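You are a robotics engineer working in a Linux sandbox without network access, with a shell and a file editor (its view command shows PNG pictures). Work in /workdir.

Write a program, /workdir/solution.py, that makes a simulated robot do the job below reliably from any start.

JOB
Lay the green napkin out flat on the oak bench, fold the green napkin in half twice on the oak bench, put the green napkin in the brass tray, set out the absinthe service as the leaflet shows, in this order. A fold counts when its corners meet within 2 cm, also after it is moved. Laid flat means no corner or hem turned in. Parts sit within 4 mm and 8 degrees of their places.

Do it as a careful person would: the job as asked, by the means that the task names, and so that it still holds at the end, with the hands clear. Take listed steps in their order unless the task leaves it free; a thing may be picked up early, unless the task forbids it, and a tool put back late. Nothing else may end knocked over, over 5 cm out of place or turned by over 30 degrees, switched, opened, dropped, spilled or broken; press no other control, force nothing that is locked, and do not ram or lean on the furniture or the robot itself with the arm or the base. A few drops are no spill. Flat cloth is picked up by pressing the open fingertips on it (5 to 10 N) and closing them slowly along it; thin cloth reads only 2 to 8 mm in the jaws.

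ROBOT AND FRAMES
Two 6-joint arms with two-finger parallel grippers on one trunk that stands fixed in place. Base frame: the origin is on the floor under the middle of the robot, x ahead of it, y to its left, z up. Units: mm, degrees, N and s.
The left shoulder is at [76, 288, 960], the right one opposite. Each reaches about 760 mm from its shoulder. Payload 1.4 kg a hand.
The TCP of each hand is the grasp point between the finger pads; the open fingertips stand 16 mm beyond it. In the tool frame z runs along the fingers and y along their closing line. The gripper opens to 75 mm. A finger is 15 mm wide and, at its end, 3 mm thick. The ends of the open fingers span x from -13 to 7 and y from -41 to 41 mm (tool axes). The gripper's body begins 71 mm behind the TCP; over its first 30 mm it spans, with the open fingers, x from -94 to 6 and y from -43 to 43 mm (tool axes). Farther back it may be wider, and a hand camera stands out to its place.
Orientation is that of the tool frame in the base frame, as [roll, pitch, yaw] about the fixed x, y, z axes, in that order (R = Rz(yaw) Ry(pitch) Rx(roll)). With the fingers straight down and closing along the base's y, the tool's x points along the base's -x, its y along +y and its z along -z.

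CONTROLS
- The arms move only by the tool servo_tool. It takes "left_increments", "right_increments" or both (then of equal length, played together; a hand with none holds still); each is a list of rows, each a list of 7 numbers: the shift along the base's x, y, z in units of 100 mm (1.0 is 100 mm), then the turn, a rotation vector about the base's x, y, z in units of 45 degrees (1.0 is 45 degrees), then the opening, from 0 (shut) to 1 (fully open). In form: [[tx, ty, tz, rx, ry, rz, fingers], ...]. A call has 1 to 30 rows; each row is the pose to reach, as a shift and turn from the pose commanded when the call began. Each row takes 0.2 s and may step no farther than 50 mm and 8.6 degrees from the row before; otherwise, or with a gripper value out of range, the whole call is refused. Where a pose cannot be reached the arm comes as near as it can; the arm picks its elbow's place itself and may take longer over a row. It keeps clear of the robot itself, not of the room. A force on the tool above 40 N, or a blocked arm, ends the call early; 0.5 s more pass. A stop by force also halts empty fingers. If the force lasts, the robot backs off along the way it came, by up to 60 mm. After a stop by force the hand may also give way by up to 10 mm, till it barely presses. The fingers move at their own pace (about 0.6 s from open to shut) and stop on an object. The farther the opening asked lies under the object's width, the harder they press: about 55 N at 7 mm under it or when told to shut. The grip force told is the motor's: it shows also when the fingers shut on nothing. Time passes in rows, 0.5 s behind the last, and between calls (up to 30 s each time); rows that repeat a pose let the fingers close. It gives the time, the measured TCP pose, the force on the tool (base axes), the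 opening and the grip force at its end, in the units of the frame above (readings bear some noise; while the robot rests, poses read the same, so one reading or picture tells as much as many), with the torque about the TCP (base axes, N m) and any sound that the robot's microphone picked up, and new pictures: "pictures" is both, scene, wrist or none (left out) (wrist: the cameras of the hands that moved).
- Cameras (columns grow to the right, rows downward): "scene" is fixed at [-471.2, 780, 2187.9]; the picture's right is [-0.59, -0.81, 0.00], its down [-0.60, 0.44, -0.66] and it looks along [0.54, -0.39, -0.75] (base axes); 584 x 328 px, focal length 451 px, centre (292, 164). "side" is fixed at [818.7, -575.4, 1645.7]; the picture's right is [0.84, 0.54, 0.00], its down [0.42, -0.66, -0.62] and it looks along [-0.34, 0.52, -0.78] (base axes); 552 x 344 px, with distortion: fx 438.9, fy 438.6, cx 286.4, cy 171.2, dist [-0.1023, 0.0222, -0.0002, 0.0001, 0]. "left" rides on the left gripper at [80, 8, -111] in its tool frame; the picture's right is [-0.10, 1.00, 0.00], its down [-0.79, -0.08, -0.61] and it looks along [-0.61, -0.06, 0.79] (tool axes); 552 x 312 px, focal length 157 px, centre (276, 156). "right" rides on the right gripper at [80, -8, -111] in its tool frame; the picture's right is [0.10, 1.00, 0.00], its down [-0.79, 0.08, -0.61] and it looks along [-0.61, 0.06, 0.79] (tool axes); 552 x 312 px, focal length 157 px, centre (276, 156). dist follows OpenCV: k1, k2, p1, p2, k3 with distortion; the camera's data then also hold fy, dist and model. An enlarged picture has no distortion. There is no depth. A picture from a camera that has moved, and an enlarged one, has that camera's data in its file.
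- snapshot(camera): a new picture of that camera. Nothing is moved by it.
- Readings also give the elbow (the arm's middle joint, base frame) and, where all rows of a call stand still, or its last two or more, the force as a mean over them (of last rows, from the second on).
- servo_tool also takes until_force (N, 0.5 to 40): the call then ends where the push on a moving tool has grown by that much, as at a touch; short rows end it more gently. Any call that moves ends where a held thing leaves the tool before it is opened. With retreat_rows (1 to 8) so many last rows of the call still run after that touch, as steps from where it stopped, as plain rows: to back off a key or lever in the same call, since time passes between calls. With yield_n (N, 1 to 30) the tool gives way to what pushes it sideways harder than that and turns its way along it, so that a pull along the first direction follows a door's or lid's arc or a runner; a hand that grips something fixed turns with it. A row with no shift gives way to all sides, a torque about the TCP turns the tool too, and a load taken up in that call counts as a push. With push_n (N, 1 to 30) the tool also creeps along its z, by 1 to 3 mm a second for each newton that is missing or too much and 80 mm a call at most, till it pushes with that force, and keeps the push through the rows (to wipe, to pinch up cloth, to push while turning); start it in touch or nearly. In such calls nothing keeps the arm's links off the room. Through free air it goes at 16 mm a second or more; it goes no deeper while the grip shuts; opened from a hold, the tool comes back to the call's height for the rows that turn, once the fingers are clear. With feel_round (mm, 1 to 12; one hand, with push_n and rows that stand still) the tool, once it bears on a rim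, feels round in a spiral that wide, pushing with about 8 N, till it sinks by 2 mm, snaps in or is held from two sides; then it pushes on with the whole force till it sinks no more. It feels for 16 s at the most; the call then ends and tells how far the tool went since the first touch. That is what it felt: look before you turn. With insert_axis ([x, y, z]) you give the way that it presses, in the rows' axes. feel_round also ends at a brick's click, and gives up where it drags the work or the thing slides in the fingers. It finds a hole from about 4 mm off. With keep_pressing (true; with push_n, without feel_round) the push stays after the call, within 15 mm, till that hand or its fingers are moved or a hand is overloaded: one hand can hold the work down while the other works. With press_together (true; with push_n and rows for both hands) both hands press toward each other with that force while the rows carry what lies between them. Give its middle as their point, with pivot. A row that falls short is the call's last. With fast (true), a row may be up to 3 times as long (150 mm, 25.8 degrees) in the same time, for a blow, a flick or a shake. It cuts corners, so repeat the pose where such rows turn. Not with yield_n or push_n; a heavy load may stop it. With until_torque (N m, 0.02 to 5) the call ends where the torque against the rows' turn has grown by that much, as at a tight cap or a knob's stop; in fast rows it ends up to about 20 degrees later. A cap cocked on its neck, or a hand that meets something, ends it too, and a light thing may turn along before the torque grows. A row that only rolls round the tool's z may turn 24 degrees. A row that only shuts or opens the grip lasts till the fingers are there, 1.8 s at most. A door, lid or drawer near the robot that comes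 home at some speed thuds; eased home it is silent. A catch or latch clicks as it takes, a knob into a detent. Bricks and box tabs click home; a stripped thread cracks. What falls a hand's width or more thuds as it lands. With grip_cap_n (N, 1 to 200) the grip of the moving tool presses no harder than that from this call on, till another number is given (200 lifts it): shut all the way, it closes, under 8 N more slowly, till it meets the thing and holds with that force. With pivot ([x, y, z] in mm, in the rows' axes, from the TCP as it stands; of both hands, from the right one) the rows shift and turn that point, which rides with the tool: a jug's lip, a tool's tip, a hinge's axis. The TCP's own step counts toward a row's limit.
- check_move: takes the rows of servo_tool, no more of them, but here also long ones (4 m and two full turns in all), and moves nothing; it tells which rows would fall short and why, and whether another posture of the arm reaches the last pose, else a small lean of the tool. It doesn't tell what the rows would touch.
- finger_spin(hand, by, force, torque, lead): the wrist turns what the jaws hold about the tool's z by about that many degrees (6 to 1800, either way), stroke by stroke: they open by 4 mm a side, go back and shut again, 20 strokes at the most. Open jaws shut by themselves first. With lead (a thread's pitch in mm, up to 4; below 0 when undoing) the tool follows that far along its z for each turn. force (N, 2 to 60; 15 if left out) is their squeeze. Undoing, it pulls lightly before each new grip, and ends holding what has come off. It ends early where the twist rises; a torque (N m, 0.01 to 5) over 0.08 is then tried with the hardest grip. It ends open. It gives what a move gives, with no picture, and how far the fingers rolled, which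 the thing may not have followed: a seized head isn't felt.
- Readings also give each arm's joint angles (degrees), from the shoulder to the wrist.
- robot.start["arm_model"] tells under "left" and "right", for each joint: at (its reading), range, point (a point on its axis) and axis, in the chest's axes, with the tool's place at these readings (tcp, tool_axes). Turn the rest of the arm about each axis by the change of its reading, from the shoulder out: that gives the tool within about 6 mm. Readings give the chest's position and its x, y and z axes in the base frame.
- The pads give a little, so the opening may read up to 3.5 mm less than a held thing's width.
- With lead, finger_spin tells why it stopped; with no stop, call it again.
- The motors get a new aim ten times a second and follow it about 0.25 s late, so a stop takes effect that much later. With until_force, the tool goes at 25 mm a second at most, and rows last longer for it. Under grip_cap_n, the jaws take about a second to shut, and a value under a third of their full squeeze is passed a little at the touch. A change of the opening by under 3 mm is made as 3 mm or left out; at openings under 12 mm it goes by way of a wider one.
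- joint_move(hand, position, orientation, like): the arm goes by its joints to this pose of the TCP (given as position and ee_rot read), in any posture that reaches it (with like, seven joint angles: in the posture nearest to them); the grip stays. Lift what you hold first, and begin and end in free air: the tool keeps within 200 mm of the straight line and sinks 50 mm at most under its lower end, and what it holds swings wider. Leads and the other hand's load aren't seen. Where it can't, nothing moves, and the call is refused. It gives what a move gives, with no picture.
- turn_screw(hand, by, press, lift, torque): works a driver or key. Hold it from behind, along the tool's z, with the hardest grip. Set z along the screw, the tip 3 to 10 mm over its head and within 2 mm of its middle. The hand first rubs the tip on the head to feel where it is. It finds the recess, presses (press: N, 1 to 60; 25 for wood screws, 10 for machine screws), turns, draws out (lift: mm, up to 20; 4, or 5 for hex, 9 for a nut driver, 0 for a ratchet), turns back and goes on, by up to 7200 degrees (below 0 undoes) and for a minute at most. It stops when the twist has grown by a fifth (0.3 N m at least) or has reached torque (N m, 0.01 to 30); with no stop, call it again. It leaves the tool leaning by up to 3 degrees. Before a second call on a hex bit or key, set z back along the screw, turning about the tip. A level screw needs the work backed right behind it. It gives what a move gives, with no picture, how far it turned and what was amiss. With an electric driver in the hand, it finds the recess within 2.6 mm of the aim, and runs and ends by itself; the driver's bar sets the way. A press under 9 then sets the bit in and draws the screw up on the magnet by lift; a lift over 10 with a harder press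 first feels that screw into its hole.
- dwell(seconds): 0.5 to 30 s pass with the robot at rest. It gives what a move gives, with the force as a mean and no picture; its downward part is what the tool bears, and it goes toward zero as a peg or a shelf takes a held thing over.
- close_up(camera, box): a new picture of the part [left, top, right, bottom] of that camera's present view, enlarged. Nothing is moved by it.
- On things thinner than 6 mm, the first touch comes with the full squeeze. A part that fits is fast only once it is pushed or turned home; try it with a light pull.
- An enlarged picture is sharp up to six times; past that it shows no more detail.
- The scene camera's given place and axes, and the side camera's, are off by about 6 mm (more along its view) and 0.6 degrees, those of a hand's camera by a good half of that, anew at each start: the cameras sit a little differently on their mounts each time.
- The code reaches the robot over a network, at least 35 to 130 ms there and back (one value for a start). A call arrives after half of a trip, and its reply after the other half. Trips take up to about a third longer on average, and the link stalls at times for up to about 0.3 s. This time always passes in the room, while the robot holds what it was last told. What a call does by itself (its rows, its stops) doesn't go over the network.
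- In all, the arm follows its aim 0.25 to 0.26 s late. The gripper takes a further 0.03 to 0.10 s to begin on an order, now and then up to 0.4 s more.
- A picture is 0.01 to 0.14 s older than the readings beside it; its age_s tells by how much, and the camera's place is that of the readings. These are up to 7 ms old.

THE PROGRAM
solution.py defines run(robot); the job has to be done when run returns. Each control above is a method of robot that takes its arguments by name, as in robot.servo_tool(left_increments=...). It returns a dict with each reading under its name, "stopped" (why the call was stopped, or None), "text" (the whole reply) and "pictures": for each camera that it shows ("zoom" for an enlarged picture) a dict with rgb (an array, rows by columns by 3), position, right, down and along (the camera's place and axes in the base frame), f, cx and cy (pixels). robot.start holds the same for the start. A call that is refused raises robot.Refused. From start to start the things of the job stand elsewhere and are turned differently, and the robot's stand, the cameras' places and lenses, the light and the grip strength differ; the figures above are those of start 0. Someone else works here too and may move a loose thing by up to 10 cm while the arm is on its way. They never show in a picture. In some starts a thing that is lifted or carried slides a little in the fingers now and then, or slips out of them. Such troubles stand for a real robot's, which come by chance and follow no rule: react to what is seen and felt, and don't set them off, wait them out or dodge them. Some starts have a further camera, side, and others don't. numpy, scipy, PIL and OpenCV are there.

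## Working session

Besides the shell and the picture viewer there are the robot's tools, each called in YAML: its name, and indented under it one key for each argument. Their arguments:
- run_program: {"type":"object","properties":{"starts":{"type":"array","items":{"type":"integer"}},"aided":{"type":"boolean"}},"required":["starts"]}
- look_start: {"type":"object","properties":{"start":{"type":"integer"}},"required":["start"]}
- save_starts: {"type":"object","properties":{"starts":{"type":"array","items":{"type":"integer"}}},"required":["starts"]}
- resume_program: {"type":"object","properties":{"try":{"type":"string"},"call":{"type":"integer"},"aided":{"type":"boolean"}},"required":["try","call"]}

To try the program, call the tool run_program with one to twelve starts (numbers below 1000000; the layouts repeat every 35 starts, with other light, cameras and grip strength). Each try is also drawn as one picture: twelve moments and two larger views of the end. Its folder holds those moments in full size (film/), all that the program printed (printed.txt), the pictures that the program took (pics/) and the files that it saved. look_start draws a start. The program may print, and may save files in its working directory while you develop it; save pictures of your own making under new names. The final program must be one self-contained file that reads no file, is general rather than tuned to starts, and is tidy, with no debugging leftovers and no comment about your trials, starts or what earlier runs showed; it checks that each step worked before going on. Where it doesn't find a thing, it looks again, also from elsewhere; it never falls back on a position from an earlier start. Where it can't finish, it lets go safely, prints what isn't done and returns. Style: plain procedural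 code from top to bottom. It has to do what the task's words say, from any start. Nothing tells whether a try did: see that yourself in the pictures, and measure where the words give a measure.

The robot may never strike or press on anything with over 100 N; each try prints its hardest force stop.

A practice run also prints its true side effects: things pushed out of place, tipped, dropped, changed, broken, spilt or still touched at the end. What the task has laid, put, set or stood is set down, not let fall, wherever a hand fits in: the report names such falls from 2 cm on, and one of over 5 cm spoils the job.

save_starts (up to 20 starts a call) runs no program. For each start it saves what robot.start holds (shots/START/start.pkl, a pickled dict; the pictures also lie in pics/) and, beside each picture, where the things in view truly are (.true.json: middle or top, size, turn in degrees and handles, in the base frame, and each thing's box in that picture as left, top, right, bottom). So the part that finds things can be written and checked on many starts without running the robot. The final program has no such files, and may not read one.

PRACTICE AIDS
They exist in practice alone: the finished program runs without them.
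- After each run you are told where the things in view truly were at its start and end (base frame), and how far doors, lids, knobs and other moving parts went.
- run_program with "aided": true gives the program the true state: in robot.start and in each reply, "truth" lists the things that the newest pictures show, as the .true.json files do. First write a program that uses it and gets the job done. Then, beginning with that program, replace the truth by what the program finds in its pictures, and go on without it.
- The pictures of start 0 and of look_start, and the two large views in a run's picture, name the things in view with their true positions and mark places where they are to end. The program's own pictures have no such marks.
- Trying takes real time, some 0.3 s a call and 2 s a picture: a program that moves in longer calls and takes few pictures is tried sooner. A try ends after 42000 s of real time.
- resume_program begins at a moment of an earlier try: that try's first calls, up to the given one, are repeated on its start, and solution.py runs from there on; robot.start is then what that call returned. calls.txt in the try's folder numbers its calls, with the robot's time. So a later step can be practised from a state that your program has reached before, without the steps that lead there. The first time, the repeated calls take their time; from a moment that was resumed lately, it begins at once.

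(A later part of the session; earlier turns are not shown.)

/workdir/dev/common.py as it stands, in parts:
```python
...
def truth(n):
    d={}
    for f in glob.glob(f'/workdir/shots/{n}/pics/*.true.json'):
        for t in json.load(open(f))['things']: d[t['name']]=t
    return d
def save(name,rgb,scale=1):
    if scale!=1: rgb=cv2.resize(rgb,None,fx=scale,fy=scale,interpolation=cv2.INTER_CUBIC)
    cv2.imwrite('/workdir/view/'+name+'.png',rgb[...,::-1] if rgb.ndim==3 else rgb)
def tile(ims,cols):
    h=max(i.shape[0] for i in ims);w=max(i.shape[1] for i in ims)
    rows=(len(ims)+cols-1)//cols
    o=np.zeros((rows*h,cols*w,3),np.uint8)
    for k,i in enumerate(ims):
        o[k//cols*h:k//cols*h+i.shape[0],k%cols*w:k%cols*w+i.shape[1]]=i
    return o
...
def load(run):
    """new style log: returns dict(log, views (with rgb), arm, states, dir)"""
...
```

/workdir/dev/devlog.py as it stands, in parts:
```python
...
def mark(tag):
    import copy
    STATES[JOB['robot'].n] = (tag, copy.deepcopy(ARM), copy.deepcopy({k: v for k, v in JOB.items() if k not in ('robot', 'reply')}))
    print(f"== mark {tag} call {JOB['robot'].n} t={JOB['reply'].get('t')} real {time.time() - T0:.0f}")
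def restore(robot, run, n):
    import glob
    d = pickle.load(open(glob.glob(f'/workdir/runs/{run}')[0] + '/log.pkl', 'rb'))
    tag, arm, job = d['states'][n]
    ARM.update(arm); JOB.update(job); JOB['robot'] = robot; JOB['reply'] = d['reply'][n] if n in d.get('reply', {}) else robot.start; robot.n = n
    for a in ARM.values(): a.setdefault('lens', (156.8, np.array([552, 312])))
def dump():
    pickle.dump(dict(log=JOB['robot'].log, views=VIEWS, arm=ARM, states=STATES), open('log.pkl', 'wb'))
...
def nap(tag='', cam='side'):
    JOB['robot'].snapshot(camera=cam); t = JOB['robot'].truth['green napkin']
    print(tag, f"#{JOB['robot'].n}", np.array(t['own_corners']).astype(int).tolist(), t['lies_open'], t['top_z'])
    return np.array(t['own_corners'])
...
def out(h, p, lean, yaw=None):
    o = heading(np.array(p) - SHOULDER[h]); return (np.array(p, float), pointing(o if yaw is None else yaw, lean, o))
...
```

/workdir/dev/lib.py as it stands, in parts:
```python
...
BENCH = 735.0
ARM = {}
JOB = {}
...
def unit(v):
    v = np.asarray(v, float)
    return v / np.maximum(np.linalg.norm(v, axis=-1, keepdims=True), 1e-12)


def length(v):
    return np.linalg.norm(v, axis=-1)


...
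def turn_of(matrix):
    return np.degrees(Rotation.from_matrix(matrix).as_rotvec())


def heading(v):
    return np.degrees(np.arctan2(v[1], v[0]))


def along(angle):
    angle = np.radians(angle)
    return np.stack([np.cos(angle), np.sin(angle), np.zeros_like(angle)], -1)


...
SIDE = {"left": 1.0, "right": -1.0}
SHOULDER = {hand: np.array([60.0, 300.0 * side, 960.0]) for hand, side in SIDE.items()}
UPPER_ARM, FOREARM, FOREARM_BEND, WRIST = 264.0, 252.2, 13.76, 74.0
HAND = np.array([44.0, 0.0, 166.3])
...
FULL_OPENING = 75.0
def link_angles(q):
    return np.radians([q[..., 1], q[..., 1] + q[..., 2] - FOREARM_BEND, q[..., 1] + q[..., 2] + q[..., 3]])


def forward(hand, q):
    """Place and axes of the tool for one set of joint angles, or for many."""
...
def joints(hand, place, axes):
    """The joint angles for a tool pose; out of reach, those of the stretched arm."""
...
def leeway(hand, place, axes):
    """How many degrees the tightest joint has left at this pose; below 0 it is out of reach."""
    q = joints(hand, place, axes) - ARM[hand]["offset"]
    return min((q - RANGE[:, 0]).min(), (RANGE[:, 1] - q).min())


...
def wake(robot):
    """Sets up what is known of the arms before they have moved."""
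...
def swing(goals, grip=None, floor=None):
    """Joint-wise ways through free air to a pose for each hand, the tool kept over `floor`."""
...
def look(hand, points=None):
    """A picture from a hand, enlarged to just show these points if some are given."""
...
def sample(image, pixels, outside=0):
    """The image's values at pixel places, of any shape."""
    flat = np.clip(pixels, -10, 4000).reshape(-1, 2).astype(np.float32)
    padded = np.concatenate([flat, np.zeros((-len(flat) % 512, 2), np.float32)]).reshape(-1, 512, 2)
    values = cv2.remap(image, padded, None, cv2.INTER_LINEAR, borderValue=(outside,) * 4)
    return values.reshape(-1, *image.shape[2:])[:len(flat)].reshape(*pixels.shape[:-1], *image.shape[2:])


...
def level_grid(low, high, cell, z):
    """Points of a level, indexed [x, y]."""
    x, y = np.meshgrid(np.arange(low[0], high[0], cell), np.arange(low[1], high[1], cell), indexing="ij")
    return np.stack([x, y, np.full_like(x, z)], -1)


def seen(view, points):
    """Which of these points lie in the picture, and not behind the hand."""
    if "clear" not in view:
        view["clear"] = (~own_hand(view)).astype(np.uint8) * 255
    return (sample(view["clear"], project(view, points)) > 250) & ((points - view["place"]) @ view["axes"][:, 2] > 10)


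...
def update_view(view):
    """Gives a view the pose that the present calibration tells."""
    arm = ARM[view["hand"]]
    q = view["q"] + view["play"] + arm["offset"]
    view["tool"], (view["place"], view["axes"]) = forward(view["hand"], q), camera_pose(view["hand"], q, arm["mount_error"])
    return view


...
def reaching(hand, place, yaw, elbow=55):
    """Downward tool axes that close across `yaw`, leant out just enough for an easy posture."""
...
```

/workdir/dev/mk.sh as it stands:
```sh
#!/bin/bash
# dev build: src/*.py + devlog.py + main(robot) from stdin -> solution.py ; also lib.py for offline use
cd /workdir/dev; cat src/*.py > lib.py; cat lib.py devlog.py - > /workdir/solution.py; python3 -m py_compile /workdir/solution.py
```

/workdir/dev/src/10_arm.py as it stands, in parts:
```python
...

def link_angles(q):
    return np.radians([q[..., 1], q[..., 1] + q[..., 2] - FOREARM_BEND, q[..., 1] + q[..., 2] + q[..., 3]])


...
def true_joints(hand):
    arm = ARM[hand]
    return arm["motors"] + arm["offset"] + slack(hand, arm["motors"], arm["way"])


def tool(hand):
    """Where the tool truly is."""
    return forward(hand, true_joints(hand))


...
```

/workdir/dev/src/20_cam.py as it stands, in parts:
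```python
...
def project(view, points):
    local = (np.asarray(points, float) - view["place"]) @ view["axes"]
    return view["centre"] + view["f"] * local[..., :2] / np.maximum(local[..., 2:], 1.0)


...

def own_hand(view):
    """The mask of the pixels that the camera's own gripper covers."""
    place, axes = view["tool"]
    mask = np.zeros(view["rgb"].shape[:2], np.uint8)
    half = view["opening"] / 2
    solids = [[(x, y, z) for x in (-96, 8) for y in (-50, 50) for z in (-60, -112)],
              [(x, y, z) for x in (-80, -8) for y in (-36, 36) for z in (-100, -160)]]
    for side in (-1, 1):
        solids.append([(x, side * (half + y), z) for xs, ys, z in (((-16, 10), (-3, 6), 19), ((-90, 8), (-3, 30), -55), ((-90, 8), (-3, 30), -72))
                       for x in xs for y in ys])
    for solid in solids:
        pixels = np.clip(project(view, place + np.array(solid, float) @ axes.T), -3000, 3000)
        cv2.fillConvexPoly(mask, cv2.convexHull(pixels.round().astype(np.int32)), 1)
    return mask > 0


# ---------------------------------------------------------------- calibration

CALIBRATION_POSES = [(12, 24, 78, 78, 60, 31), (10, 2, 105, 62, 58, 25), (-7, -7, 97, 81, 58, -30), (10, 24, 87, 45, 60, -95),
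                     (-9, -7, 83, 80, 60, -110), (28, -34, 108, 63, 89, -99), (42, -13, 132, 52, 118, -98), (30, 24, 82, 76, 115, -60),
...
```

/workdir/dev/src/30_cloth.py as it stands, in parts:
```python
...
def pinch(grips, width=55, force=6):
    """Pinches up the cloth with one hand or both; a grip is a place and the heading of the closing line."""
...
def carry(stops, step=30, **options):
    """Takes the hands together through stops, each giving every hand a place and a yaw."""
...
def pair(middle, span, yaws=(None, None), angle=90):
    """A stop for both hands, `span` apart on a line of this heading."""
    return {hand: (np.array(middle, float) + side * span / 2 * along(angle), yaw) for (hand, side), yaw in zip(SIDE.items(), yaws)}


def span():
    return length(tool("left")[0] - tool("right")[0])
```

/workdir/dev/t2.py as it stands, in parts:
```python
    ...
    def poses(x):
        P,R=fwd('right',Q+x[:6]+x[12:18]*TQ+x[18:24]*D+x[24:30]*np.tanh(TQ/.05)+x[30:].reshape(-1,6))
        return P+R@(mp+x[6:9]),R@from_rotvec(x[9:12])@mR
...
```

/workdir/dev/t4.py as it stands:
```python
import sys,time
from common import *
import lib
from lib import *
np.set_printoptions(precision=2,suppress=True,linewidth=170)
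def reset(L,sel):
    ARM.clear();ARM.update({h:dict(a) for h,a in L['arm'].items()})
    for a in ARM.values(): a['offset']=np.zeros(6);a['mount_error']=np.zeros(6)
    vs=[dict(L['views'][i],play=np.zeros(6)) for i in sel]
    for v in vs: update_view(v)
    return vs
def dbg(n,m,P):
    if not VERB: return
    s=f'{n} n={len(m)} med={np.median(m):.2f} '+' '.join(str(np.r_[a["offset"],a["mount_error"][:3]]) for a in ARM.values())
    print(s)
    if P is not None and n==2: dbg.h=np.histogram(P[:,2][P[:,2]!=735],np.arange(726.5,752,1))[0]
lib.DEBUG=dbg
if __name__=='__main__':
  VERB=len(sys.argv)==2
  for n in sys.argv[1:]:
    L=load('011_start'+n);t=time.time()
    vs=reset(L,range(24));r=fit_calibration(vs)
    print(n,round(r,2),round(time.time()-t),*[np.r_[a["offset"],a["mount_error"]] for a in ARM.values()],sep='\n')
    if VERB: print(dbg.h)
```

View /workdir/view/z.png

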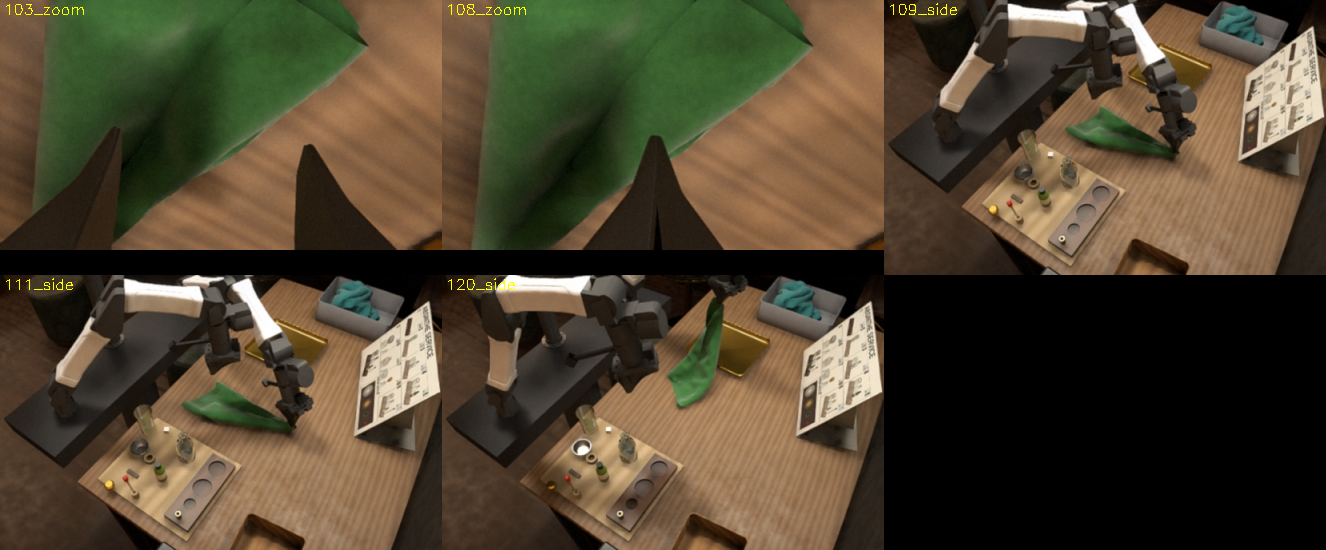

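```bash
cd /workdir/dev
./mk.sh <<'E'
def main(robot):
    wake(robot); robot._r.servo_tool
    swing({'left':out('left',[300,400,930],0),'right':out('right',[300,-400,930],0)})
    rng=np.random.default_rng(1); data=[]
    for k in range(420):
        goal={}
        for h in SIDE:
            while True:
                if k>=320 and h!=list(SIDE)[k%2]: goal[h]=forward(h,ARM[h]['order']); break
                p=np.array([rng.uniform(200,640) if k<320 else rng.uniform(140,330),SIDE[h]*rng.uniform(-150,230 if k<320 else 100),rng.choice([752,752,rng.uniform(760,1200)])])
                R=reaching(h,p,heading(p-SHOULDER[h])+rng.uniform(-100,100))
                if leeway(h,p,R)>2: goal[h]=(p,R); break
        rows={}; poses={}
        for h in SIDE:
            p0,R0=forward(h,ARM[h]['order'])
            qs=np.linspace(ARM[h]['order'],joints(h,*goal[h]),25)[1:]; poses[h]=qs
            P,R=forward(h,qs)
            rows[h+'_increments']=np.c_[(P-p0)/100,turn_of(R@R0.T)/45,np.ones(len(P))].tolist()
        r=robot._r.check_move(**rows)
        if k<4: print(r['text'][:600], r.keys())
        data.append((poses,r['text']))
    pickle.dump(data,open('chk.pkl','wb'))
E
```

```text
(no output)
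```

run_program:
  starts: [0]

```text
start 0: the program ran to its end; ended at 29 s after 421 calls; force stops 0; side effects: none; picture: runs/024_start0/film.png
truly, at the start (base frame, mm): green napkin middle [499.0, 104.0, 758.0], its own corners [[436.0, 115.0, 736.0], [488.0, -4.0, 736.0], [492.0, 109.0, 806.0], [510.0, 226.0, 736.0]], 18% lying open; oak bench top [587.0, 220.0, 735.0], turned -90.0 degrees; linen tray top [439.0, 413.0, 739.0], turned -93.0 degrees; walnut serving plank middle [515.0, -259.0, 766.0], turned -91.0 degrees; reservoir glass middle [247.0, -173.0, 789.0], turned 176.0 degrees; small carafe middle [411.0, -188.0, 800.0], turned -63.0 degrees; absinthe miniature middle [394.0, -285.0, 784.0], turned -148.0 degrees; dripper bowl middle [282.0, -248.0, 756.0], turned -173.0 degrees; absinthe sugar cube middle [304.0, -149.0, 752.0], turned -151.0 degrees; carafe stopper middle [294.0, -391.0, 759.0], turned 71.0 degrees; stirrer middle [369.0, -371.0, 803.0], turned -91.0 degrees; absinthe board middle [401.0, -258.0, 753.0], turned -91.0 degrees; brass tray middle [439.0, 413.0, 746.0], turned -93.0 degrees
truly, at the end (base frame, mm): green napkin middle [499.0, 104.0, 758.0], its own corners [[436.0, 115.0, 736.0], [488.0, -4.0, 736.0], [492.0, 109.0, 806.0], [510.0, 226.0, 736.0]], 18% lying open; oak bench top [587.0, 220.0, 735.0], turned -90.0 degrees; linen tray top [439.0, 413.0, 739.0], turned -93.0 degrees; walnut serving plank middle [515.0, -259.0, 766.0], turned -91.0 degrees; reservoir glass middle [247.0, -173.0, 789.0], turned 176.0 degrees; small carafe middle [411.0, -188.0, 800.0], turned -63.0 degrees; absinthe miniature middle [394.0, -285.0, 784.0], turned -148.0 degrees; dripper bowl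 middle [282.0, -248.0, 756.0], turned -173.0 degrees; absinthe sugar cube middle [304.0, -149.0, 752.0], turned -151.0 degrees; carafe stopper middle [294.0, -391.0, 759.0], turned 71.0 degrees; stirrer middle [369.0, -371.0, 803.0], turned -91.0 degrees; brass tray middle [439.0, 413.0, 746.0], turned -93.0 degrees; absinthe board middle [401.0, -258.0, 753.0], turned -91.0 degrees
every row is in reach dict_keys(['stopped', 'text', 'every row is in reach', 'pictures'])
every row is in reach dict_keys(['stopped', 'text', 'every row is in reach', 'pictures'])
every row is in reach dict_keys(['stopped', 'text', 'every row is in reach', 'pictures'])
every row is in reach dict_keys(['stopped', 'text', 'every row is in reach', 'pictures'])
```

```bash
cd /workdir/dev && cat > t11.py <<'E'
from t4 import *
import re,collections
D=pickle.load(open('/workdir/runs/024_start0/chk.pkl','rb'))
c=collections.Counter()
for poses,t in D:
    c[tuple(sorted(set(re.findall(r"the arm would meet [a-z' ]+|every row is in reach",t))))]+=1
print(c)
k=0
for poses,t in D:
    if 'meet' in t and k<3: print(t[:700],'\n'); k+=1
E
python3 t11.py
```

```text
Counter({('every row is in reach',): 233, ('the arm would meet the other arm',): 116, ("the arm would meet the robot's body",): 66, ('the arm would meet the other arm', "the arm would meet the robot's body"): 3, (): 2})
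left hand would fall short: row 24 (row 24: the arm would meet the robot's body; short by 4.0 mm and 0.0 degrees; no clear posture reaches the last pose from here; it does with the tool turned by [-4.0, 14.0, 0.0] degrees about the base axes) 

left hand would fall short: row 20 (row 20: the arm would meet the other arm; short by 21.0 mm and 2.0 degrees; another posture of the arm reaches the last pose)
right hand would fall short: row 19, 20 (row 19: the arm would meet the other arm; short by 9.0 mm and 2.0 degrees; another posture of the arm reaches the last pose) 

left hand would fall short: row 19 (row 19: the arm would meet the other arm; short by 22.0 mm and 3.0 degrees; another posture of the arm reaches the last pose)
right hand would fall short: row 19 (row 19: the arm would meet the other arm; short by 20.0 mm and 2.0 degrees; another posture of the arm reaches the last pose) 
```

```bash
cd /workdir/dev && cat > t11.py <<'E'
from t4 import *
import re,collections
from scipy.optimize import minimize
D=pickle.load(open('/workdir/runs/024_start0/chk.pkl','rb'))
def balls(hand,q):
    place,axes=forward(hand,q); u,f,w=link_angles(q); out=along(-SIDE[hand]*q[0])
    sh=SHOULDER[hand]+20*out; el=sh+UPPER_ARM*(np.sin(u)*out+np.cos(u)*Z); wr=el+FOREARM*(np.sin(f)*out+np.cos(f)*Z)
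    hb=place-axes@HAND
    T=lambda *p:place+axes@np.array(p,float)
    pts=[(sh+el)/2,el,el+(wr-el)/4,(el+wr)/2,el+(wr-el)*.75,wr,hb,T(-44,0,-100),T(-20,0,-50),T(0,0,0),T(80,8*SIDE[hand],-111),T(30,0,-135)]
    return np.array(pts)
G=np.array([0,1,2,2,2,3,4,5,6,7,8,9]);names='upper elbow fore wrist hb body fing tip cam stalk'.split()
A=[];B=[]
for poses,t in D:
    m=[(int(a),b) for a,b in re.findall(r"\(row (\d+): the arm would meet ([a-z' ]+)",t)]
    if not m and 'every' not in t: print(t[:200]);continue
    first=min(m)[0] if m else 25
    for k in range(max(1,first-3),min(first,24)+1):
        bl,br=balls('left',poses['left'][k-1]),balls('right',poses['right'][k-1])
        why=[b for a,b in m if a==k]
        if k<first or 'the other arm' in why: A.append((cdist(bl,br),k==first))
    for h,b in re.findall(r"(\w+) hand would fall short: [^(]*\(row (\d+): the arm would meet the robot's body",t):
        if int(b)==first: B.append((h,poses[h][first-1],1));B.append((h,poses[h][first-2],0))
    if first==25:
        for h in SIDE: B.append((h,poses[h][-1],0))
d=np.array([a for a,b in A]);y=np.array([b for a,b in A])
def gap(r): return (d-r[G][:,None]-r[G][None]).min((1,2))
def loss(r): return np.logaddexp(0,np.where(y,1,-1)*gap(r)/5).sum()+((r-45)**2).sum()/3000
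r=minimize(loss,np.full(10,45.),method='Powell').x
print(dict(zip(names,r.round())));g=gap(r);print('hit gaps',np.percentile(g[y],[0,10,50,90,97,100]),'free gaps',np.percentile(g[~y],[0,1,5]))
d=np.array([balls(h,q)*[1,SIDE[h],1] for h,q,b in B]);y=np.array([b for h,q,b in B])>0
def gap2(r): return (length(d[...,:2]-[r[10],0])-r[G]).min(1)
def loss2(r): return np.logaddexp(0,np.where(y,1,-1)*gap2(r)/5).sum()+((r[:10]-90)**2).sum()/3000
r=minimize(loss2,np.r_[np.full(10,90.),0],method='Powell').x
print(dict(zip(names+['x'],r.round())));g=gap2(r);print('hit gaps',np.percentile(g[y],[0,10,50,90,97,100]),'free gaps',np.percentile(g[~y],[0,1,5]))
for (h,q,b),gg in list(zip(B,g)):
    if b and np.random.rand()<.3: print(h,q.round(),forward(h,q)[0].round(),round(gg))
E
python3 t11.py
```

```text
right hand would fall short: row 24 (row 24: joint 6 at its end (1 is at the shoulder); short by 16.0 mm and 139.0 degrees; another posture of the arm reaches the last pose)
left hand would fall short: row 24 (row 24: joint 4 at its end (1 is at the shoulder); short by 29.0 mm and 318.0 degrees; another posture of the arm reaches the last pose)
{'upper': np.float64(26.0), 'elbow': np.float64(-16.0), 'fore': np.float64(14.0), 'wrist': np.float64(65.0), 'hb': np.float64(65.0), 'body': np.float64(48.0), 'fing': np.float64(13.0), 'tip': np.float64(18.0), 'cam': np.float64(-26.0), 'stalk': np.float64(19.0)}
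hit gaps [-54.97 -37.72  -7.26  19.41  41.4   63.28] free gaps [-109.26  -21.99    7.5 ]
{'upper': np.float64(90.0), 'elbow': np.float64(322.0), 'fore': np.float64(90.0), 'wrist': np.float64(90.0), 'hb': np.float64(90.0), 'body': np.float64(90.0), 'fing': np.float64(90.0), 'tip': np.float64(90.0), 'cam': np.float64(274.0), 'stalk': np.float64(90.0), 'x': np.float64(-149.0)}
hit gaps [-28.57 -20.62   1.8   26.92  38.96  42.44] free gaps [-28.06 -11.42  -2.52]
left [ 54.  34. 118.  28.  90.  25.] [217.  51. 752.] 26
left [ 65.  45.  91.  44.  90. -58.] [260. -46. 771.] -6
right [ 45.  16. 143.  21.  90. -63.] [ 241. -175.  767.] 39
right [ 66.  51.  81.  49.  90. -60.] [266.  75. 771.] -9
right [ 60.  41. 103.  35.  90.  62.] [207.  35. 752.] 2
right [ 70.  59.  68.  52.  90. -80.] [265. 125. 752.] -19
right [ 50.  23. 137.  20.  90. -24.] [ 216. -142.  752.] 32
right [ 66.  47.  88.  45.  90. -62.] [259.  58. 770.] -10
right [ 56.  28. 122.  30.  90. -72.] [265. -72. 772.] 20
right [ 44.  20. 142.  18.  90. -83.] [ 261. -165.  752.] 42
left [70. 61. 65. 50. 90.  8.] [ 213. -130.  752.] -19
left [ 67.  49.  89.  42.  90. -32.] [234. -50. 752.] -12
right [ 69.  50.  80.  50.  90. -64.] [248.  86. 780.] -20
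right [ 68.  55.  72.  53.  90. -46.] [255.  92. 772.] -12
left [ 52.  23. 133.  24.  90.  78.] [191.  62. 764.] -8
right [ 62.  32. 115.  34.  90.  -5.] [203. -38. 773.] 3
right [68. 59. 68. 49. 90. 39.] [204. 139. 752.] -14
right [ 56.  21. 129.  30.  90. -62.] [ 242. -100.  782.] 20
right [67. 50. 85. 45. 90. 10.] [205.  66. 761.] -12
right [ 63.  40. 104.  36.  90.  27.] [199.  14. 760.] 2
right [ 56.  23. 133.  24.  90.  60.] [172. -68. 764.] -23
left [63. 43. 98. 39. 90. 10.] [213. -25. 761.] 0
right [71. 55. 71. 52. 90. -2.] [201. 109. 772.] -27
left [ 55.  24. 130.  25.  90.  81.] [186.  44. 765.] -15
left [70. 56. 74. 49. 90. 17.] [ 190. -102.  752.] -23
left [ 59.  34. 117.  29.  90.   8.] [210.  44. 752.] 13
right [68. 56. 71. 54. 90. 33.] [201. 111. 772.] -13
left [ 62.  41. 105.  34.  90. -83.] [274. -10. 752.] 4
left [ 64.  40. 100.  39.  90.   2.] [214. -13. 769.] -1
```

```bash
cd /workdir/dev && cat > t11.py <<'E'
from t4 import *
import re,collections
from scipy.optimize import minimize
D=pickle.load(open('/workdir/runs/024_start0/chk.pkl','rb'))
def balls(hand,q):
    place,axes=forward(hand,q); u,f,w=link_angles(q); out=along(-SIDE[hand]*q[0])
    sh=SHOULDER[hand]+20*out; el=sh+UPPER_ARM*(np.sin(u)*out+np.cos(u)*Z); wr=el+FOREARM*(np.sin(f)*out+np.cos(f)*Z)
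    hb=place-axes@HAND
    T=lambda *p:place+axes@np.array(p,float)
    pts=[el,el+(wr-el)/4,(el+wr)/2,el+(wr-el)*.75,wr,hb,T(-44,0,-100),T(-20,0,-50),T(0,0,0),T(80,8*SIDE[hand],-111),T(30,0,-135),T(-44,45,-85),T(-44,-45,-85),T(0,35,0),T(0,-35,0),T(100,0,-130)]
    return np.array(pts)
G=np.array([0,1,1,1,2,3,4,5,6,7,8,9,9,10,10,11]);names='elbow fore wrist hb body fing tip cam stalk rail tips cam2'.split()
A=[];B=[];I=[]
for n,(poses,t) in enumerate(D):
    m=[(int(a),b) for a,b in re.findall(r"\(row (\d+): the arm would meet ([a-z' ]+)",t)]
    if not m and 'every' not in t or 'joint' in t: continue
    first=min(m)[0] if m else 25
    for k in range(max(1,first-3),min(first,24)+1):
        bl,br=balls('left',poses['left'][k-1]),balls('right',poses['right'][k-1])
        why=[b for a,b in m if a==k]
        if k<first or 'the other arm' in why: A.append((cdist(bl,br),k==first));I.append((n,k))
    for h,b in re.findall(r"(\w+) hand would fall short: [^(]*\(row (\d+): the arm would meet the robot's body",t):
        if int(b)==first: B.append((h,poses[h][first-1],1));B.append((h,poses[h][first-2],0))
    if first==25:
        for h in SIDE: B.append((h,poses[h][-1],0))
d=np.array([a for a,b in A]);y=np.array([b for a,b in A])
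def gap(r): return (d-r[G][:,None]-r[G][None]).min((1,2))
def loss(r): return np.minimum(np.logaddexp(0,np.where(y,1,-1)*gap(r)/5),6).sum()+((r-45)**2).sum()/1000
r=minimize(loss,np.full(12,45.),method='Powell').x
print(dict(zip(names,r.round().tolist())));g=gap(r);print('hit gaps',np.percentile(g[y],[0,10,50,90,97,100]),'free gaps',np.percentile(g[~y],[0,1,5]))
for i in list(np.argsort(np.where(y,-g,999))[:4])+list(np.argsort(np.where(~y,g,999))[:4]):
    n,k=I[i];print(round(g[i]),k,[forward(h,D[n][0][h][k-1])[0].round() for h in SIDE],[names[G[j]] for j in np.unravel_index((d[i]-r[G][:,None]-r[G][None]).argmin(),d[i].shape)],D[n][1][:90].replace('\n',' '))
d=np.array([balls(h,q)*[1,SIDE[h],1] for h,q,b in B]);y=np.array([b for h,q,b in B])>0
def gap2(r): return (length(np.maximum(np.stack([d[...,0]-r[12],d[...,2]-r[13]],-1),0))-r[G]).min(1)
def loss2(x): return np.logaddexp(0,np.where(y,1,-1)*gap2(x)/5).sum()+((x[:12]-45)**2).sum()/1000
r=minimize(loss2,np.r_[np.full(12,45.),120,900],method='Powell').x
print(dict(zip(names+['x','z'],r.round().tolist())));g=gap2(r);print('hit gaps',np.percentile(g[y],[0,10,50,90,97,100]),'free gaps',np.percentile(g[~y],[0,1,5]))
E
python3 t11.py
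```

```text
{'elbow': 45.0, 'fore': 59.0, 'wrist': 32.0, 'hb': 66.0, 'body': 24.0, 'fing': 2.0, 'tip': 7.0, 'cam': -16.0, 'stalk': 2.0, 'rail': 22.0, 'tips': 13.0, 'cam2': -12.0}
hit gaps [-57.82 -40.42  -9.09  14.56  31.57  46.18] free gaps [-100.18  -59.15    1.43]
46 24 [array([619.,  -5., 962.]), array([393., -40., 752.])] ['hb', 'wrist'] left hand would fall short: row 24 (row 24: the arm would meet the other arm; short by 16.
46 21 [array([431.,  89., 992.]), array([468., -64., 781.])] ['tips', 'hb'] left hand would fall short: row 21, 22 (row 21: the arm would meet the other arm; short by
37 20 [array([582., 125., 942.]), array([408., -21., 791.])] ['rail', 'hb'] left hand would fall short: row 20, 21 (row 20: the arm would meet the other arm; short by
32 21 [array([276., 144., 893.]), array([472.,  11., 797.])] ['hb', 'fore'] left hand would fall short: row 21, 22 (row 21: the arm would meet the other arm; short by
-100 23 [array([397.,  64., 762.]), array([430.,  15., 762.])] ['hb', 'hb'] every row is in reach
-96 23 [array([306.,   6., 761.]), array([309., 116., 774.])] ['fore', 'fore'] every row is in reach
-93 24 [array([291., -10., 752.]), array([287., 136., 764.])] ['fore', 'fore'] every row is in reach
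-90 22 [array([403.,  82., 772.]), array([440.,  -7., 772.])] ['hb', 'hb'] every row is in reach
{'elbow': 45.0, 'fore': 45.0, 'wrist': 45.0, 'hb': 45.0, 'body': 45.0, 'fing': 45.0, 'tip': 45.0, 'cam': 41.0, 'stalk': 45.0, 'rail': 71.0, 'tips': 48.0, 'cam2': 52.0, 'x': 135.0, 'z': 823.0}
hit gaps [-36.51 -21.89  -5.33   1.     4.75   8.05] free gaps [-15.35  -3.44   5.87]
```

```bash
cd /workdir/dev
cat >> src/10_arm.py <<'E'

HAND_BALLS = np.array([[-44, 0, -166, 64], [-44, 0, -100, 48], [-44, 40, -85, 30], [-44, -40, -85, 30], [-20, 0, -45, 30],
                       [0, 30, 0, 16], [0, -30, 0, 16], [30, 0, -135, 25], [85, 0, -118, 30]], float)


def balls(hand, place, axes):
    """Balls, each a middle and a radius, that cover the hand and the forearm."""
    q = joints(hand, place, axes)
    upper, fore, _ = link_angles(q)
    out = along(-SIDE[hand] * q[0])
    elbow = SHOULDER[hand] + (20 + UPPER_ARM * np.sin(upper)) * out + UPPER_ARM * np.cos(upper) * Z
    forearm = elbow + np.outer(np.linspace(0, FOREARM, 5), np.sin(fore) * out + np.cos(fore) * Z)
    return np.r_[np.c_[place + HAND_BALLS[:, :3] @ axes.T, HAND_BALLS[:, 3]], np.c_[forearm, np.full(5, 60)]]


def clearance(poses):
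    """The least room that the arms have, from each other and from the trunk, at a pose for one hand or both."""
    parts = [balls(hand, *pose) for hand, pose in poses.items()]
    room = min((length(np.maximum(part[:, [0, 2]] - (135, 823), 0)) - np.where(part[:, 2] < 850, 75, 48)).min() for part in parts)
    if len(parts) == 2:
        room = min(room, (cdist(parts[0][:, :3], parts[1][:, :3]) - parts[0][:, 3:] - parts[1][:, 3]).min())
    return room
E
./mk.sh </dev/null; cat > t12.py <<'E'
from t4 import *
L=load('019_start0');ARM.update(L['arm'])
for a in ARM.values(): a['mount_error']=np.zeros(6)
g=level_grid((230,-130),(660,300),20,BENCH).reshape(-1,3)
rng=np.random.default_rng(0)
def view(h,q):
    return update_view(dict(hand=h,q=q-ARM[h]['offset'],play=np.zeros(6),rgb=np.zeros((312,552,3)),f=156.8,opening=75,centre=np.array([275.5,155.5])))
for h in SIDE:
  res=[]
  for k in range(9000):
    q=rng.uniform([-40,-45,55,-30,35,-110],[65,45,150,82,145,110])
    p,R=forward(h,q)
    if p[2]<930 or p[0]<150 or p[0]>640: continue
    v=view(h,q)
    if v['place'][2]<1000: continue
    c=seen(v,g).mean()
    if c>.9: res.append((c,q,v['place'],p))
  for name,tgt in dict(top=(440,90),far=(620,90),near=(200,90),side=(440,90+SIDE[h]*260)).items():
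    c,q,cp,p=max(res,key=lambda r:r[0]-length(r[2][:2]-tgt)/2000+r[2][2]/4000)
    print(h,name,round(c,2),q.round(),cp.round(),p.round())
E
python3 t12.py
```

```text
left top 0.98 [  10.  -14.   69.   70.   63. -110.] [ 363.  325. 1347.] [ 376.  205. 1280.]
left far 0.98 [  10.  -14.   69.   70.   63. -110.] [ 363.  325. 1347.] [ 376.  205. 1280.]
left near 0.96 [-36. -38.  74.  78.  42. 107.] [ 117.  191. 1419.] [ 229.  235. 1349.]
left side 0.98 [  10.  -14.   69.   70.   63. -110.] [ 363.  325. 1347.] [ 376.  205. 1280.]
right top 0.96 [ 62.   0.  63.  81. 107. -91.] [ 307. -124. 1321.] [ 302.  -44. 1212.]
right far 0.96 [ 62.   0.  63.  81. 107. -91.] [ 307. -124. 1321.] [ 302.  -44. 1212.]
right near 0.97 [47. -9. 73. 60. 66. 69.] [ 110.  -63. 1295.] [ 211.   16. 1251.]
right side 0.98 [ 24. -10.  79.  50.  87. -81.] [ 379. -289. 1286.] [ 431. -173. 1240.]
```

```bash
cd /workdir/dev && python3 - <<'E'
s=open('src/20_cam.py').read()
s=s.replace('''    arm = ARM[hand]
    return update_view(dict(hand=hand, q=true_joints(hand) - arm["offset"], play=np.zeros(6), rgb=picture["rgb"], f=picture["f"],
                            opening=arm["opening"], centre=np.array([picture["cx"], picture["cy"]]) - 0.5))''','''    arm, other = ARM[hand], other_hand(hand)
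    return update_view(dict(hand=hand, q=true_joints(hand) - arm["offset"], play=np.zeros(6), rgb=picture["rgb"], f=picture["f"],
                            opening=arm["opening"], centre=np.array([picture["cx"], picture["cy"]]) - 0.5, other=balls(other, *tool(other))))''')
s=s.replace('''    """The mask of the pixels that the camera's own gripper covers."""''','''    """The mask of the pixels that the camera's own gripper or the other arm covers."""''')
s=s.replace('''        cv2.fillConvexPoly(mask, cv2.convexHull(pixels.round().astype(np.int32)), 1)
    return mask > 0''','''        cv2.fillConvexPoly(mask, cv2.convexHull(pixels.round().astype(np.int32)), 1)
    for ball in view.get("other", []):
        ray = ball[:3] - view["place"]
        if ray @ view["axes"][:, 2] > ball[3]:
            rim = ball[:3] + 1.1 * ball[3] * unit(np.cross(ray, along(np.arange(0, 360, 30)) @ view["axes"].T))
            cv2.fillConvexPoly(mask, np.clip(project(view, rim), -3000, 3000).round().astype(np.int32), 1)
    return mask > 0''')
s=s.replace("own_hand(","hidden(")
open('src/20_cam.py','w').write(s)
s=open('src/10_arm.py').read()
s=s.replace('''def link_angles(q):''','''def other_hand(hand):
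    return "left" if hand == "right" else "right"


def link_angles(q):''')
open('src/10_arm.py','w').write(s)
E
./mk.sh </dev/null; cat > t12.py <<'E'
from t4 import *
L=load('019_start0');ARM.update(L['arm'])
for a in ARM.values(): a['mount_error']=np.zeros(6);a['offset']=np.zeros(6)
g=level_grid((220,-140),(680,320),40,BENCH).reshape(-1,3)
rng=np.random.default_rng(int(sys.argv[1]))
lo,hi=np.array([-40,-35,55,-30,45,-108]),np.array([60,45,150,80,135,108])
def view(h,q,qo):
    o=other_hand(h)
    return update_view(dict(hand=h,q=q,play=np.zeros(6),rgb=np.zeros((312,552,3),np.uint8),f=156.8,opening=75,centre=np.array([275.5,155.5]),other=balls(o,*forward(o,qo))))
N=along(np.arange(0,180,30.))[:,:2]
def pairviews(ql,qr):
    P={'left':forward('left',ql),'right':forward('right',qr)}
    pen=max(0,60-clearance(P))/100+sum(max(0,950-p[2])+max(0,170-p[0])+max(0,p[0]-620) for p,R in P.values())/100
    vs=[view('left',ql,qr),view('right',qr,ql)]
    return pen,[(seen(v,g),v['place']) for v in vs]
def score(A,B,Q):
    S=np.array([s for s,p in A[1]+B[1]]);P=np.array([p for s,p in A[1]+B[1]])
    d=g[None]-P[:,None];sl=(d[...,:2]/-d[...,2:])@N.T
    ok=S&(length(d[...,:2])<-1.3*d[...,2])
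    r=np.where(ok[...,None],sl,-9).max(0)-np.where(ok[...,None],sl,9).min(0)
    res=np.where(ok,length(d)**2/-d[...,2],1500).min(0)
    return np.clip(r,0,.6).mean()/.6+.5*(np.minimum(ok.sum(0),3)/3).mean()-res.mean()/1200-A[0]-B[0]-abs(Q[:2]-Q[2:]).max()/1200,ok.mean(1),res.mean(),np.percentile(r,[5,25,50]),P
Q=np.array([[0,-10,90,70,90,0],[0,-10,90,70,90,0],[10,10,70,70,70,-90],[10,10,70,70,70,-90.]]);parts=[pairviews(*Q[:2]),pairviews(*Q[2:])];best=score(*parts,Q)
t=time.time()
while time.time()-t<70:
    k=rng.integers(4);Q2=Q.copy();Q2[k]=np.clip(Q[k]+rng.normal(size=6)*rng.choice([3,10,40]),lo,hi).round()
    p2=list(parts);p2[k//2]=pairviews(*Q2[k//2*2:k//2*2+2]);s=score(*p2,Q2)
    if s[0]>best[0]: best,Q,parts=s,Q2,p2
print(Q.astype(int).tolist(),*best,sep='\n')
E
python3 t12.py 1 & python3 t12.py 2; wait
```

```text
[[25, -22, 117, 48, 119, -41], [58, -15, 104, 55, 127, -26], [16, 20, 79, 59, 89, -84], [41, 29, 72, 47, 106, -71]]
1.0810253999484973
[0.73 0.84 0.79 0.72]
446.07682025791445
[0.6  0.68 1.14]
[[ 236.69  331.97 1126.7 ]
 [ 213.57 -210.33 1149.7 ]
 [ 484.57  307.65 1106.11]
 [ 464.34 -120.45 1104.77]]
[[2, 4, 91, 80, 91, -3], [53, 28, 82, 52, 114, -40], [24, 42, 55, 72, 101, -59], [6, 10, 55, 65, 62, -91]]
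1.0862134273894575
[0.78 0.73 0.83 1.  ]
408.2408715493366
[0.48 0.79 1.12]
[[ 235.18  309.63 1123.27]
 [ 343.87  -90.61 1051.61]
 [ 484.22  242.34 1070.76]
 [ 474.34 -338.77 1268.92]]
```

```bash
cd /workdir/dev && cat >> src/30_cloth.py <<'E'


LOOKOUTS = [dict(left=(25, -22, 117, 48, 119, -41), right=(58, -15, 104, 55, 127, -26)),
            dict(left=(16, 20, 79, 59, 89, -84), right=(41, 29, 72, 47, 106, -71))]


def survey(points):
    """Pictures of these points from four sides."""
    views = []
    for lookout in LOOKOUTS:
        swing({hand: forward(hand, q) for hand, q in lookout.items()}, grip=FULL_OPENING)
        views += [look(hand, points) for hand in SIDE]
    return views
E
./mk.sh <<'E'
def main(robot):
    restore(robot,'015_start0',37)
    survey(np.array([[x,y,735.] for x in (400,600) for y in (-30,260)])); nap(); mark('seen')
E
cat > ortho2.py <<'E'
import sys
from t4 import *
# ortho2.py run a:b box
L=load(sys.argv[1]+'*');ARM.update(L['arm']);ims=[]
a,b=[int(x) if x else None for x in sys.argv[2].split(':')]
box=[float(x) for x in sys.argv[3].split(',')] if len(sys.argv)>3 else [170,-180,720,320,1.2]
g=level_grid(box[:2],box[2:4],box[4],BENCH+1)
for v in L['views'][a:b]:
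    im=(np.clip(sample(v['rgb'],project(v,g))*1.25,0,255)*(seen(v,g)[...,None]*.6+.4)).astype(np.uint8)[::-1,::-1].copy()
    cv2.putText(im,f"{v['file']} {v['place'].round()}",(3,14),0,.4,(255,255,0),1)
    for x in range(200,800,100): cv2.putText(im,str(x),(0,int((box[2]-x)/box[4])),0,.35,(255,255,255),1)
    for y in range(-400,600,100): cv2.putText(im,str(y),(int((box[3]-y)/box[4]),im.shape[0]-3),0,.35,(255,255,255),1)
    ims.append(im)
save('z',tile(ims,min(len(ims),int(sys.argv[4]) if len(sys.argv)>4 else 4)));print(len(L['views']))
E
```

```text
(no output)
```

resume_program:
  try: "015_start0"
  call: 37
  aided: true

```text
start 0: the program ran to its end; ended at 90 s after 7 calls; force stops 0; side effects: none; picture: runs/025_start0/film.png
truly, at the start (base frame, mm): green napkin middle [499.0, 104.0, 758.0], its own corners [[436.0, 115.0, 736.0], [488.0, -4.0, 736.0], [492.0, 109.0, 806.0], [510.0, 226.0, 736.0]], 18% lying open; oak bench top [587.0, 220.0, 735.0], turned -90.0 degrees; linen tray top [439.0, 413.0, 739.0], turned -93.0 degrees; walnut serving plank middle [515.0, -259.0, 766.0], turned -91.0 degrees; reservoir glass middle [247.0, -173.0, 789.0], turned 176.0 degrees; small carafe middle [411.0, -188.0, 800.0], turned -63.0 degrees; absinthe miniature middle [394.0, -285.0, 784.0], turned -148.0 degrees; dripper bowl middle [282.0, -248.0, 756.0], turned -173.0 degrees; absinthe sugar cube middle [304.0, -149.0, 752.0], turned -151.0 degrees; carafe stopper middle [294.0, -391.0, 759.0], turned 71.0 degrees; stirrer middle [369.0, -371.0, 803.0], turned -91.0 degrees; absinthe board middle [401.0, -258.0, 753.0], turned -91.0 degrees; brass tray middle [439.0, 413.0, 746.0], turned -93.0 degrees
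truly, at the end (base frame, mm): green napkin middle [499.0, 104.0, 758.0], its own corners [[436.0, 115.0, 736.0], [488.0, -4.0, 736.0], [492.0, 109.0, 806.0], [510.0, 226.0, 736.0]], 18% lying open; oak bench top [587.0, 220.0, 735.0], turned -90.0 degrees; linen tray top [439.0, 413.0, 739.0], turned -93.0 degrees; walnut serving plank middle [515.0, -259.0, 766.0], turned -91.0 degrees; reservoir glass middle [247.0, -173.0, 789.0], turned 176.0 degrees; small carafe middle [411.0, -188.0, 800.0], turned -63.0 degrees; absinthe miniature middle [394.0, -285.0, 784.0], turned -148.0 degrees; dripper bowl middle [282.0, -248.0, 756.0], turned -173.0 degrees; absinthe sugar cube middle [304.0, -149.0, 752.0], turned -151.0 degrees; carafe stopper middle [294.0, -391.0, 759.0], turned 71.0 degrees; stirrer middle [369.0, -371.0, 803.0], turned -91.0 degrees; brass tray middle [439.0, 413.0, 746.0], turned -93.0 degrees; absinthe board middle [401.0, -258.0, 753.0], turned -91.0 degrees; absinthe leaflet middle [847.0, 383.0, 868.0], turned -74.0 degrees
 #44 [[436, 115, 736], [488, -4, 736], [492, 109, 806], [510, 226, 736]] 0.18 806.0
== mark seen call 44 t=90.1 real 28
```

```bash
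cd /workdir/dev && python3 ortho2.py 025 : 380,-50,620,290,0.6 2
```

```text
4
```

View /workdir/view/z.png

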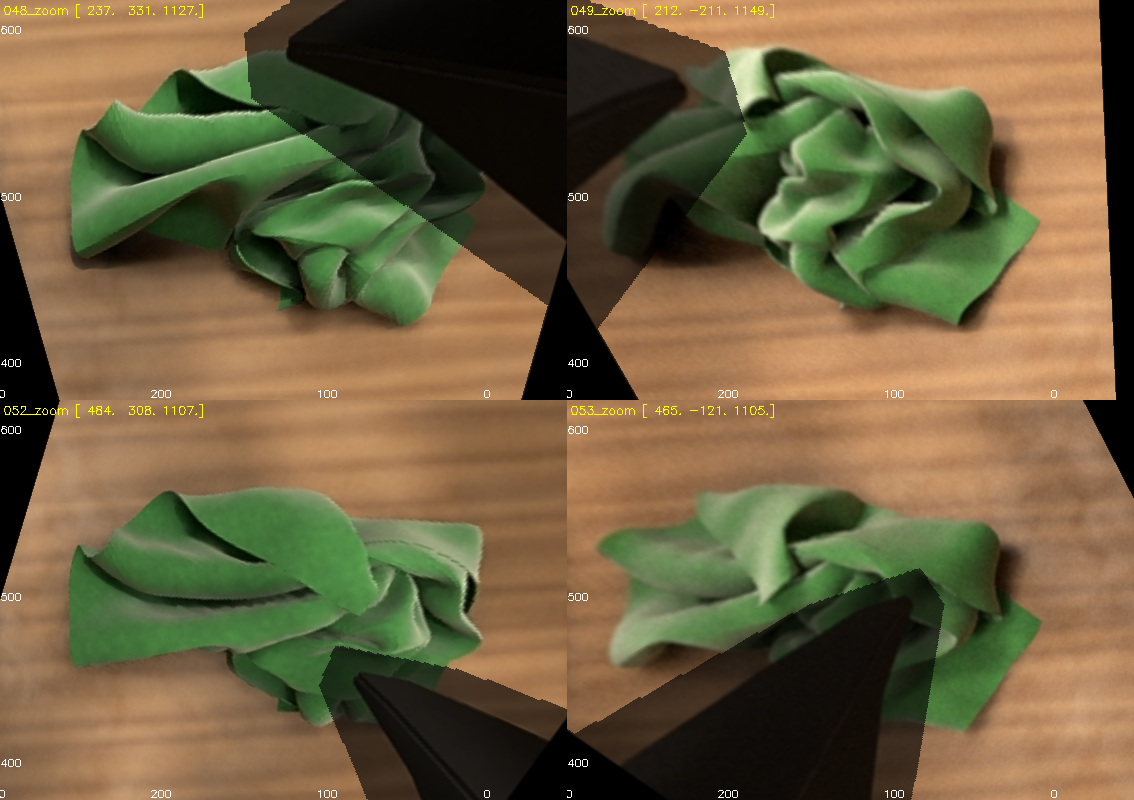

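```bash
cd /workdir/dev && cat > t13.py <<'E'
from t4 import *
L=load('015_start0');ARM.update(L['arm']);T=truth(0);ims=[]
for name,z in(('absinthe sugar cube',760),('carafe stopper',775)):
  c=np.array(T[name]['centre']);g=level_grid(c[:2]-30,c[:2]+30,.4,z);n=0
  for v in L['views'][:24]:
    v.setdefault('play',np.zeros(6));update_view(v)
    if seen(v,g).all() and length(c-v['place'])<480 and n<6:
        im=sample(v['rgb'],project(v,g))[::-1,::-1].copy();cv2.drawMarker(im,(75,75),(255,0,0),0,12);cv2.putText(im,v['file'],(3,12),0,.4,(255,255,0));ims.append(im);n+=1
save('z',tile(ims,6))
E
python3 t13.py
```

```text
(no output)
```

View /workdir/view/z.png

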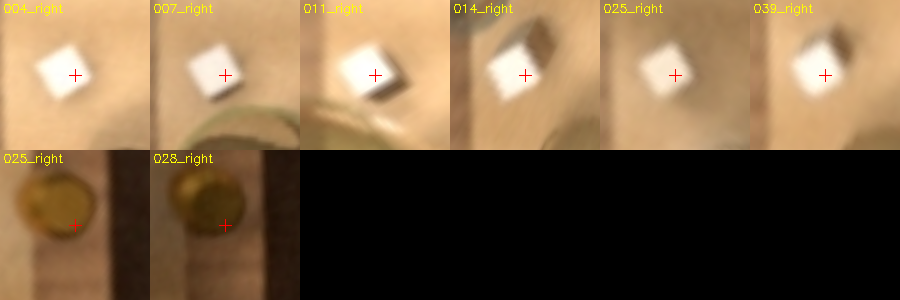

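```bash
cd /workdir/dev
cat >> src/30_cloth.py <<'E'


def stretch(middle, first):
    """Draws the hands apart till the cloth is taut between them."""
    for wide in np.arange(first + 30, 560, 30):
        carry([pair(middle, wide)])
        print(wide, round(span()), JOB['reply']['left_force'], JOB['reply']['right_force'], ARM['left']['opening'], ARM['right']['opening'])
        if wide - span() > 15:
            break
    return span()
E
./mk.sh <<'E'
def main(robot):
    restore(robot,'025_start0',44)
    pinch({'right':(np.array([487,8,735.])+along(100)*12,100),'left':(np.array([468,245,735.])+along(-70)*12,-70)}); nap()
    mark('two')
    carry([pair((420,110,1100),230,(-20,20))]); nap()
    stretch((420,110,1100),230)
    nap(); robot.snapshot(camera='scene'); mark('taut')
E
```

```text
(no output)
```

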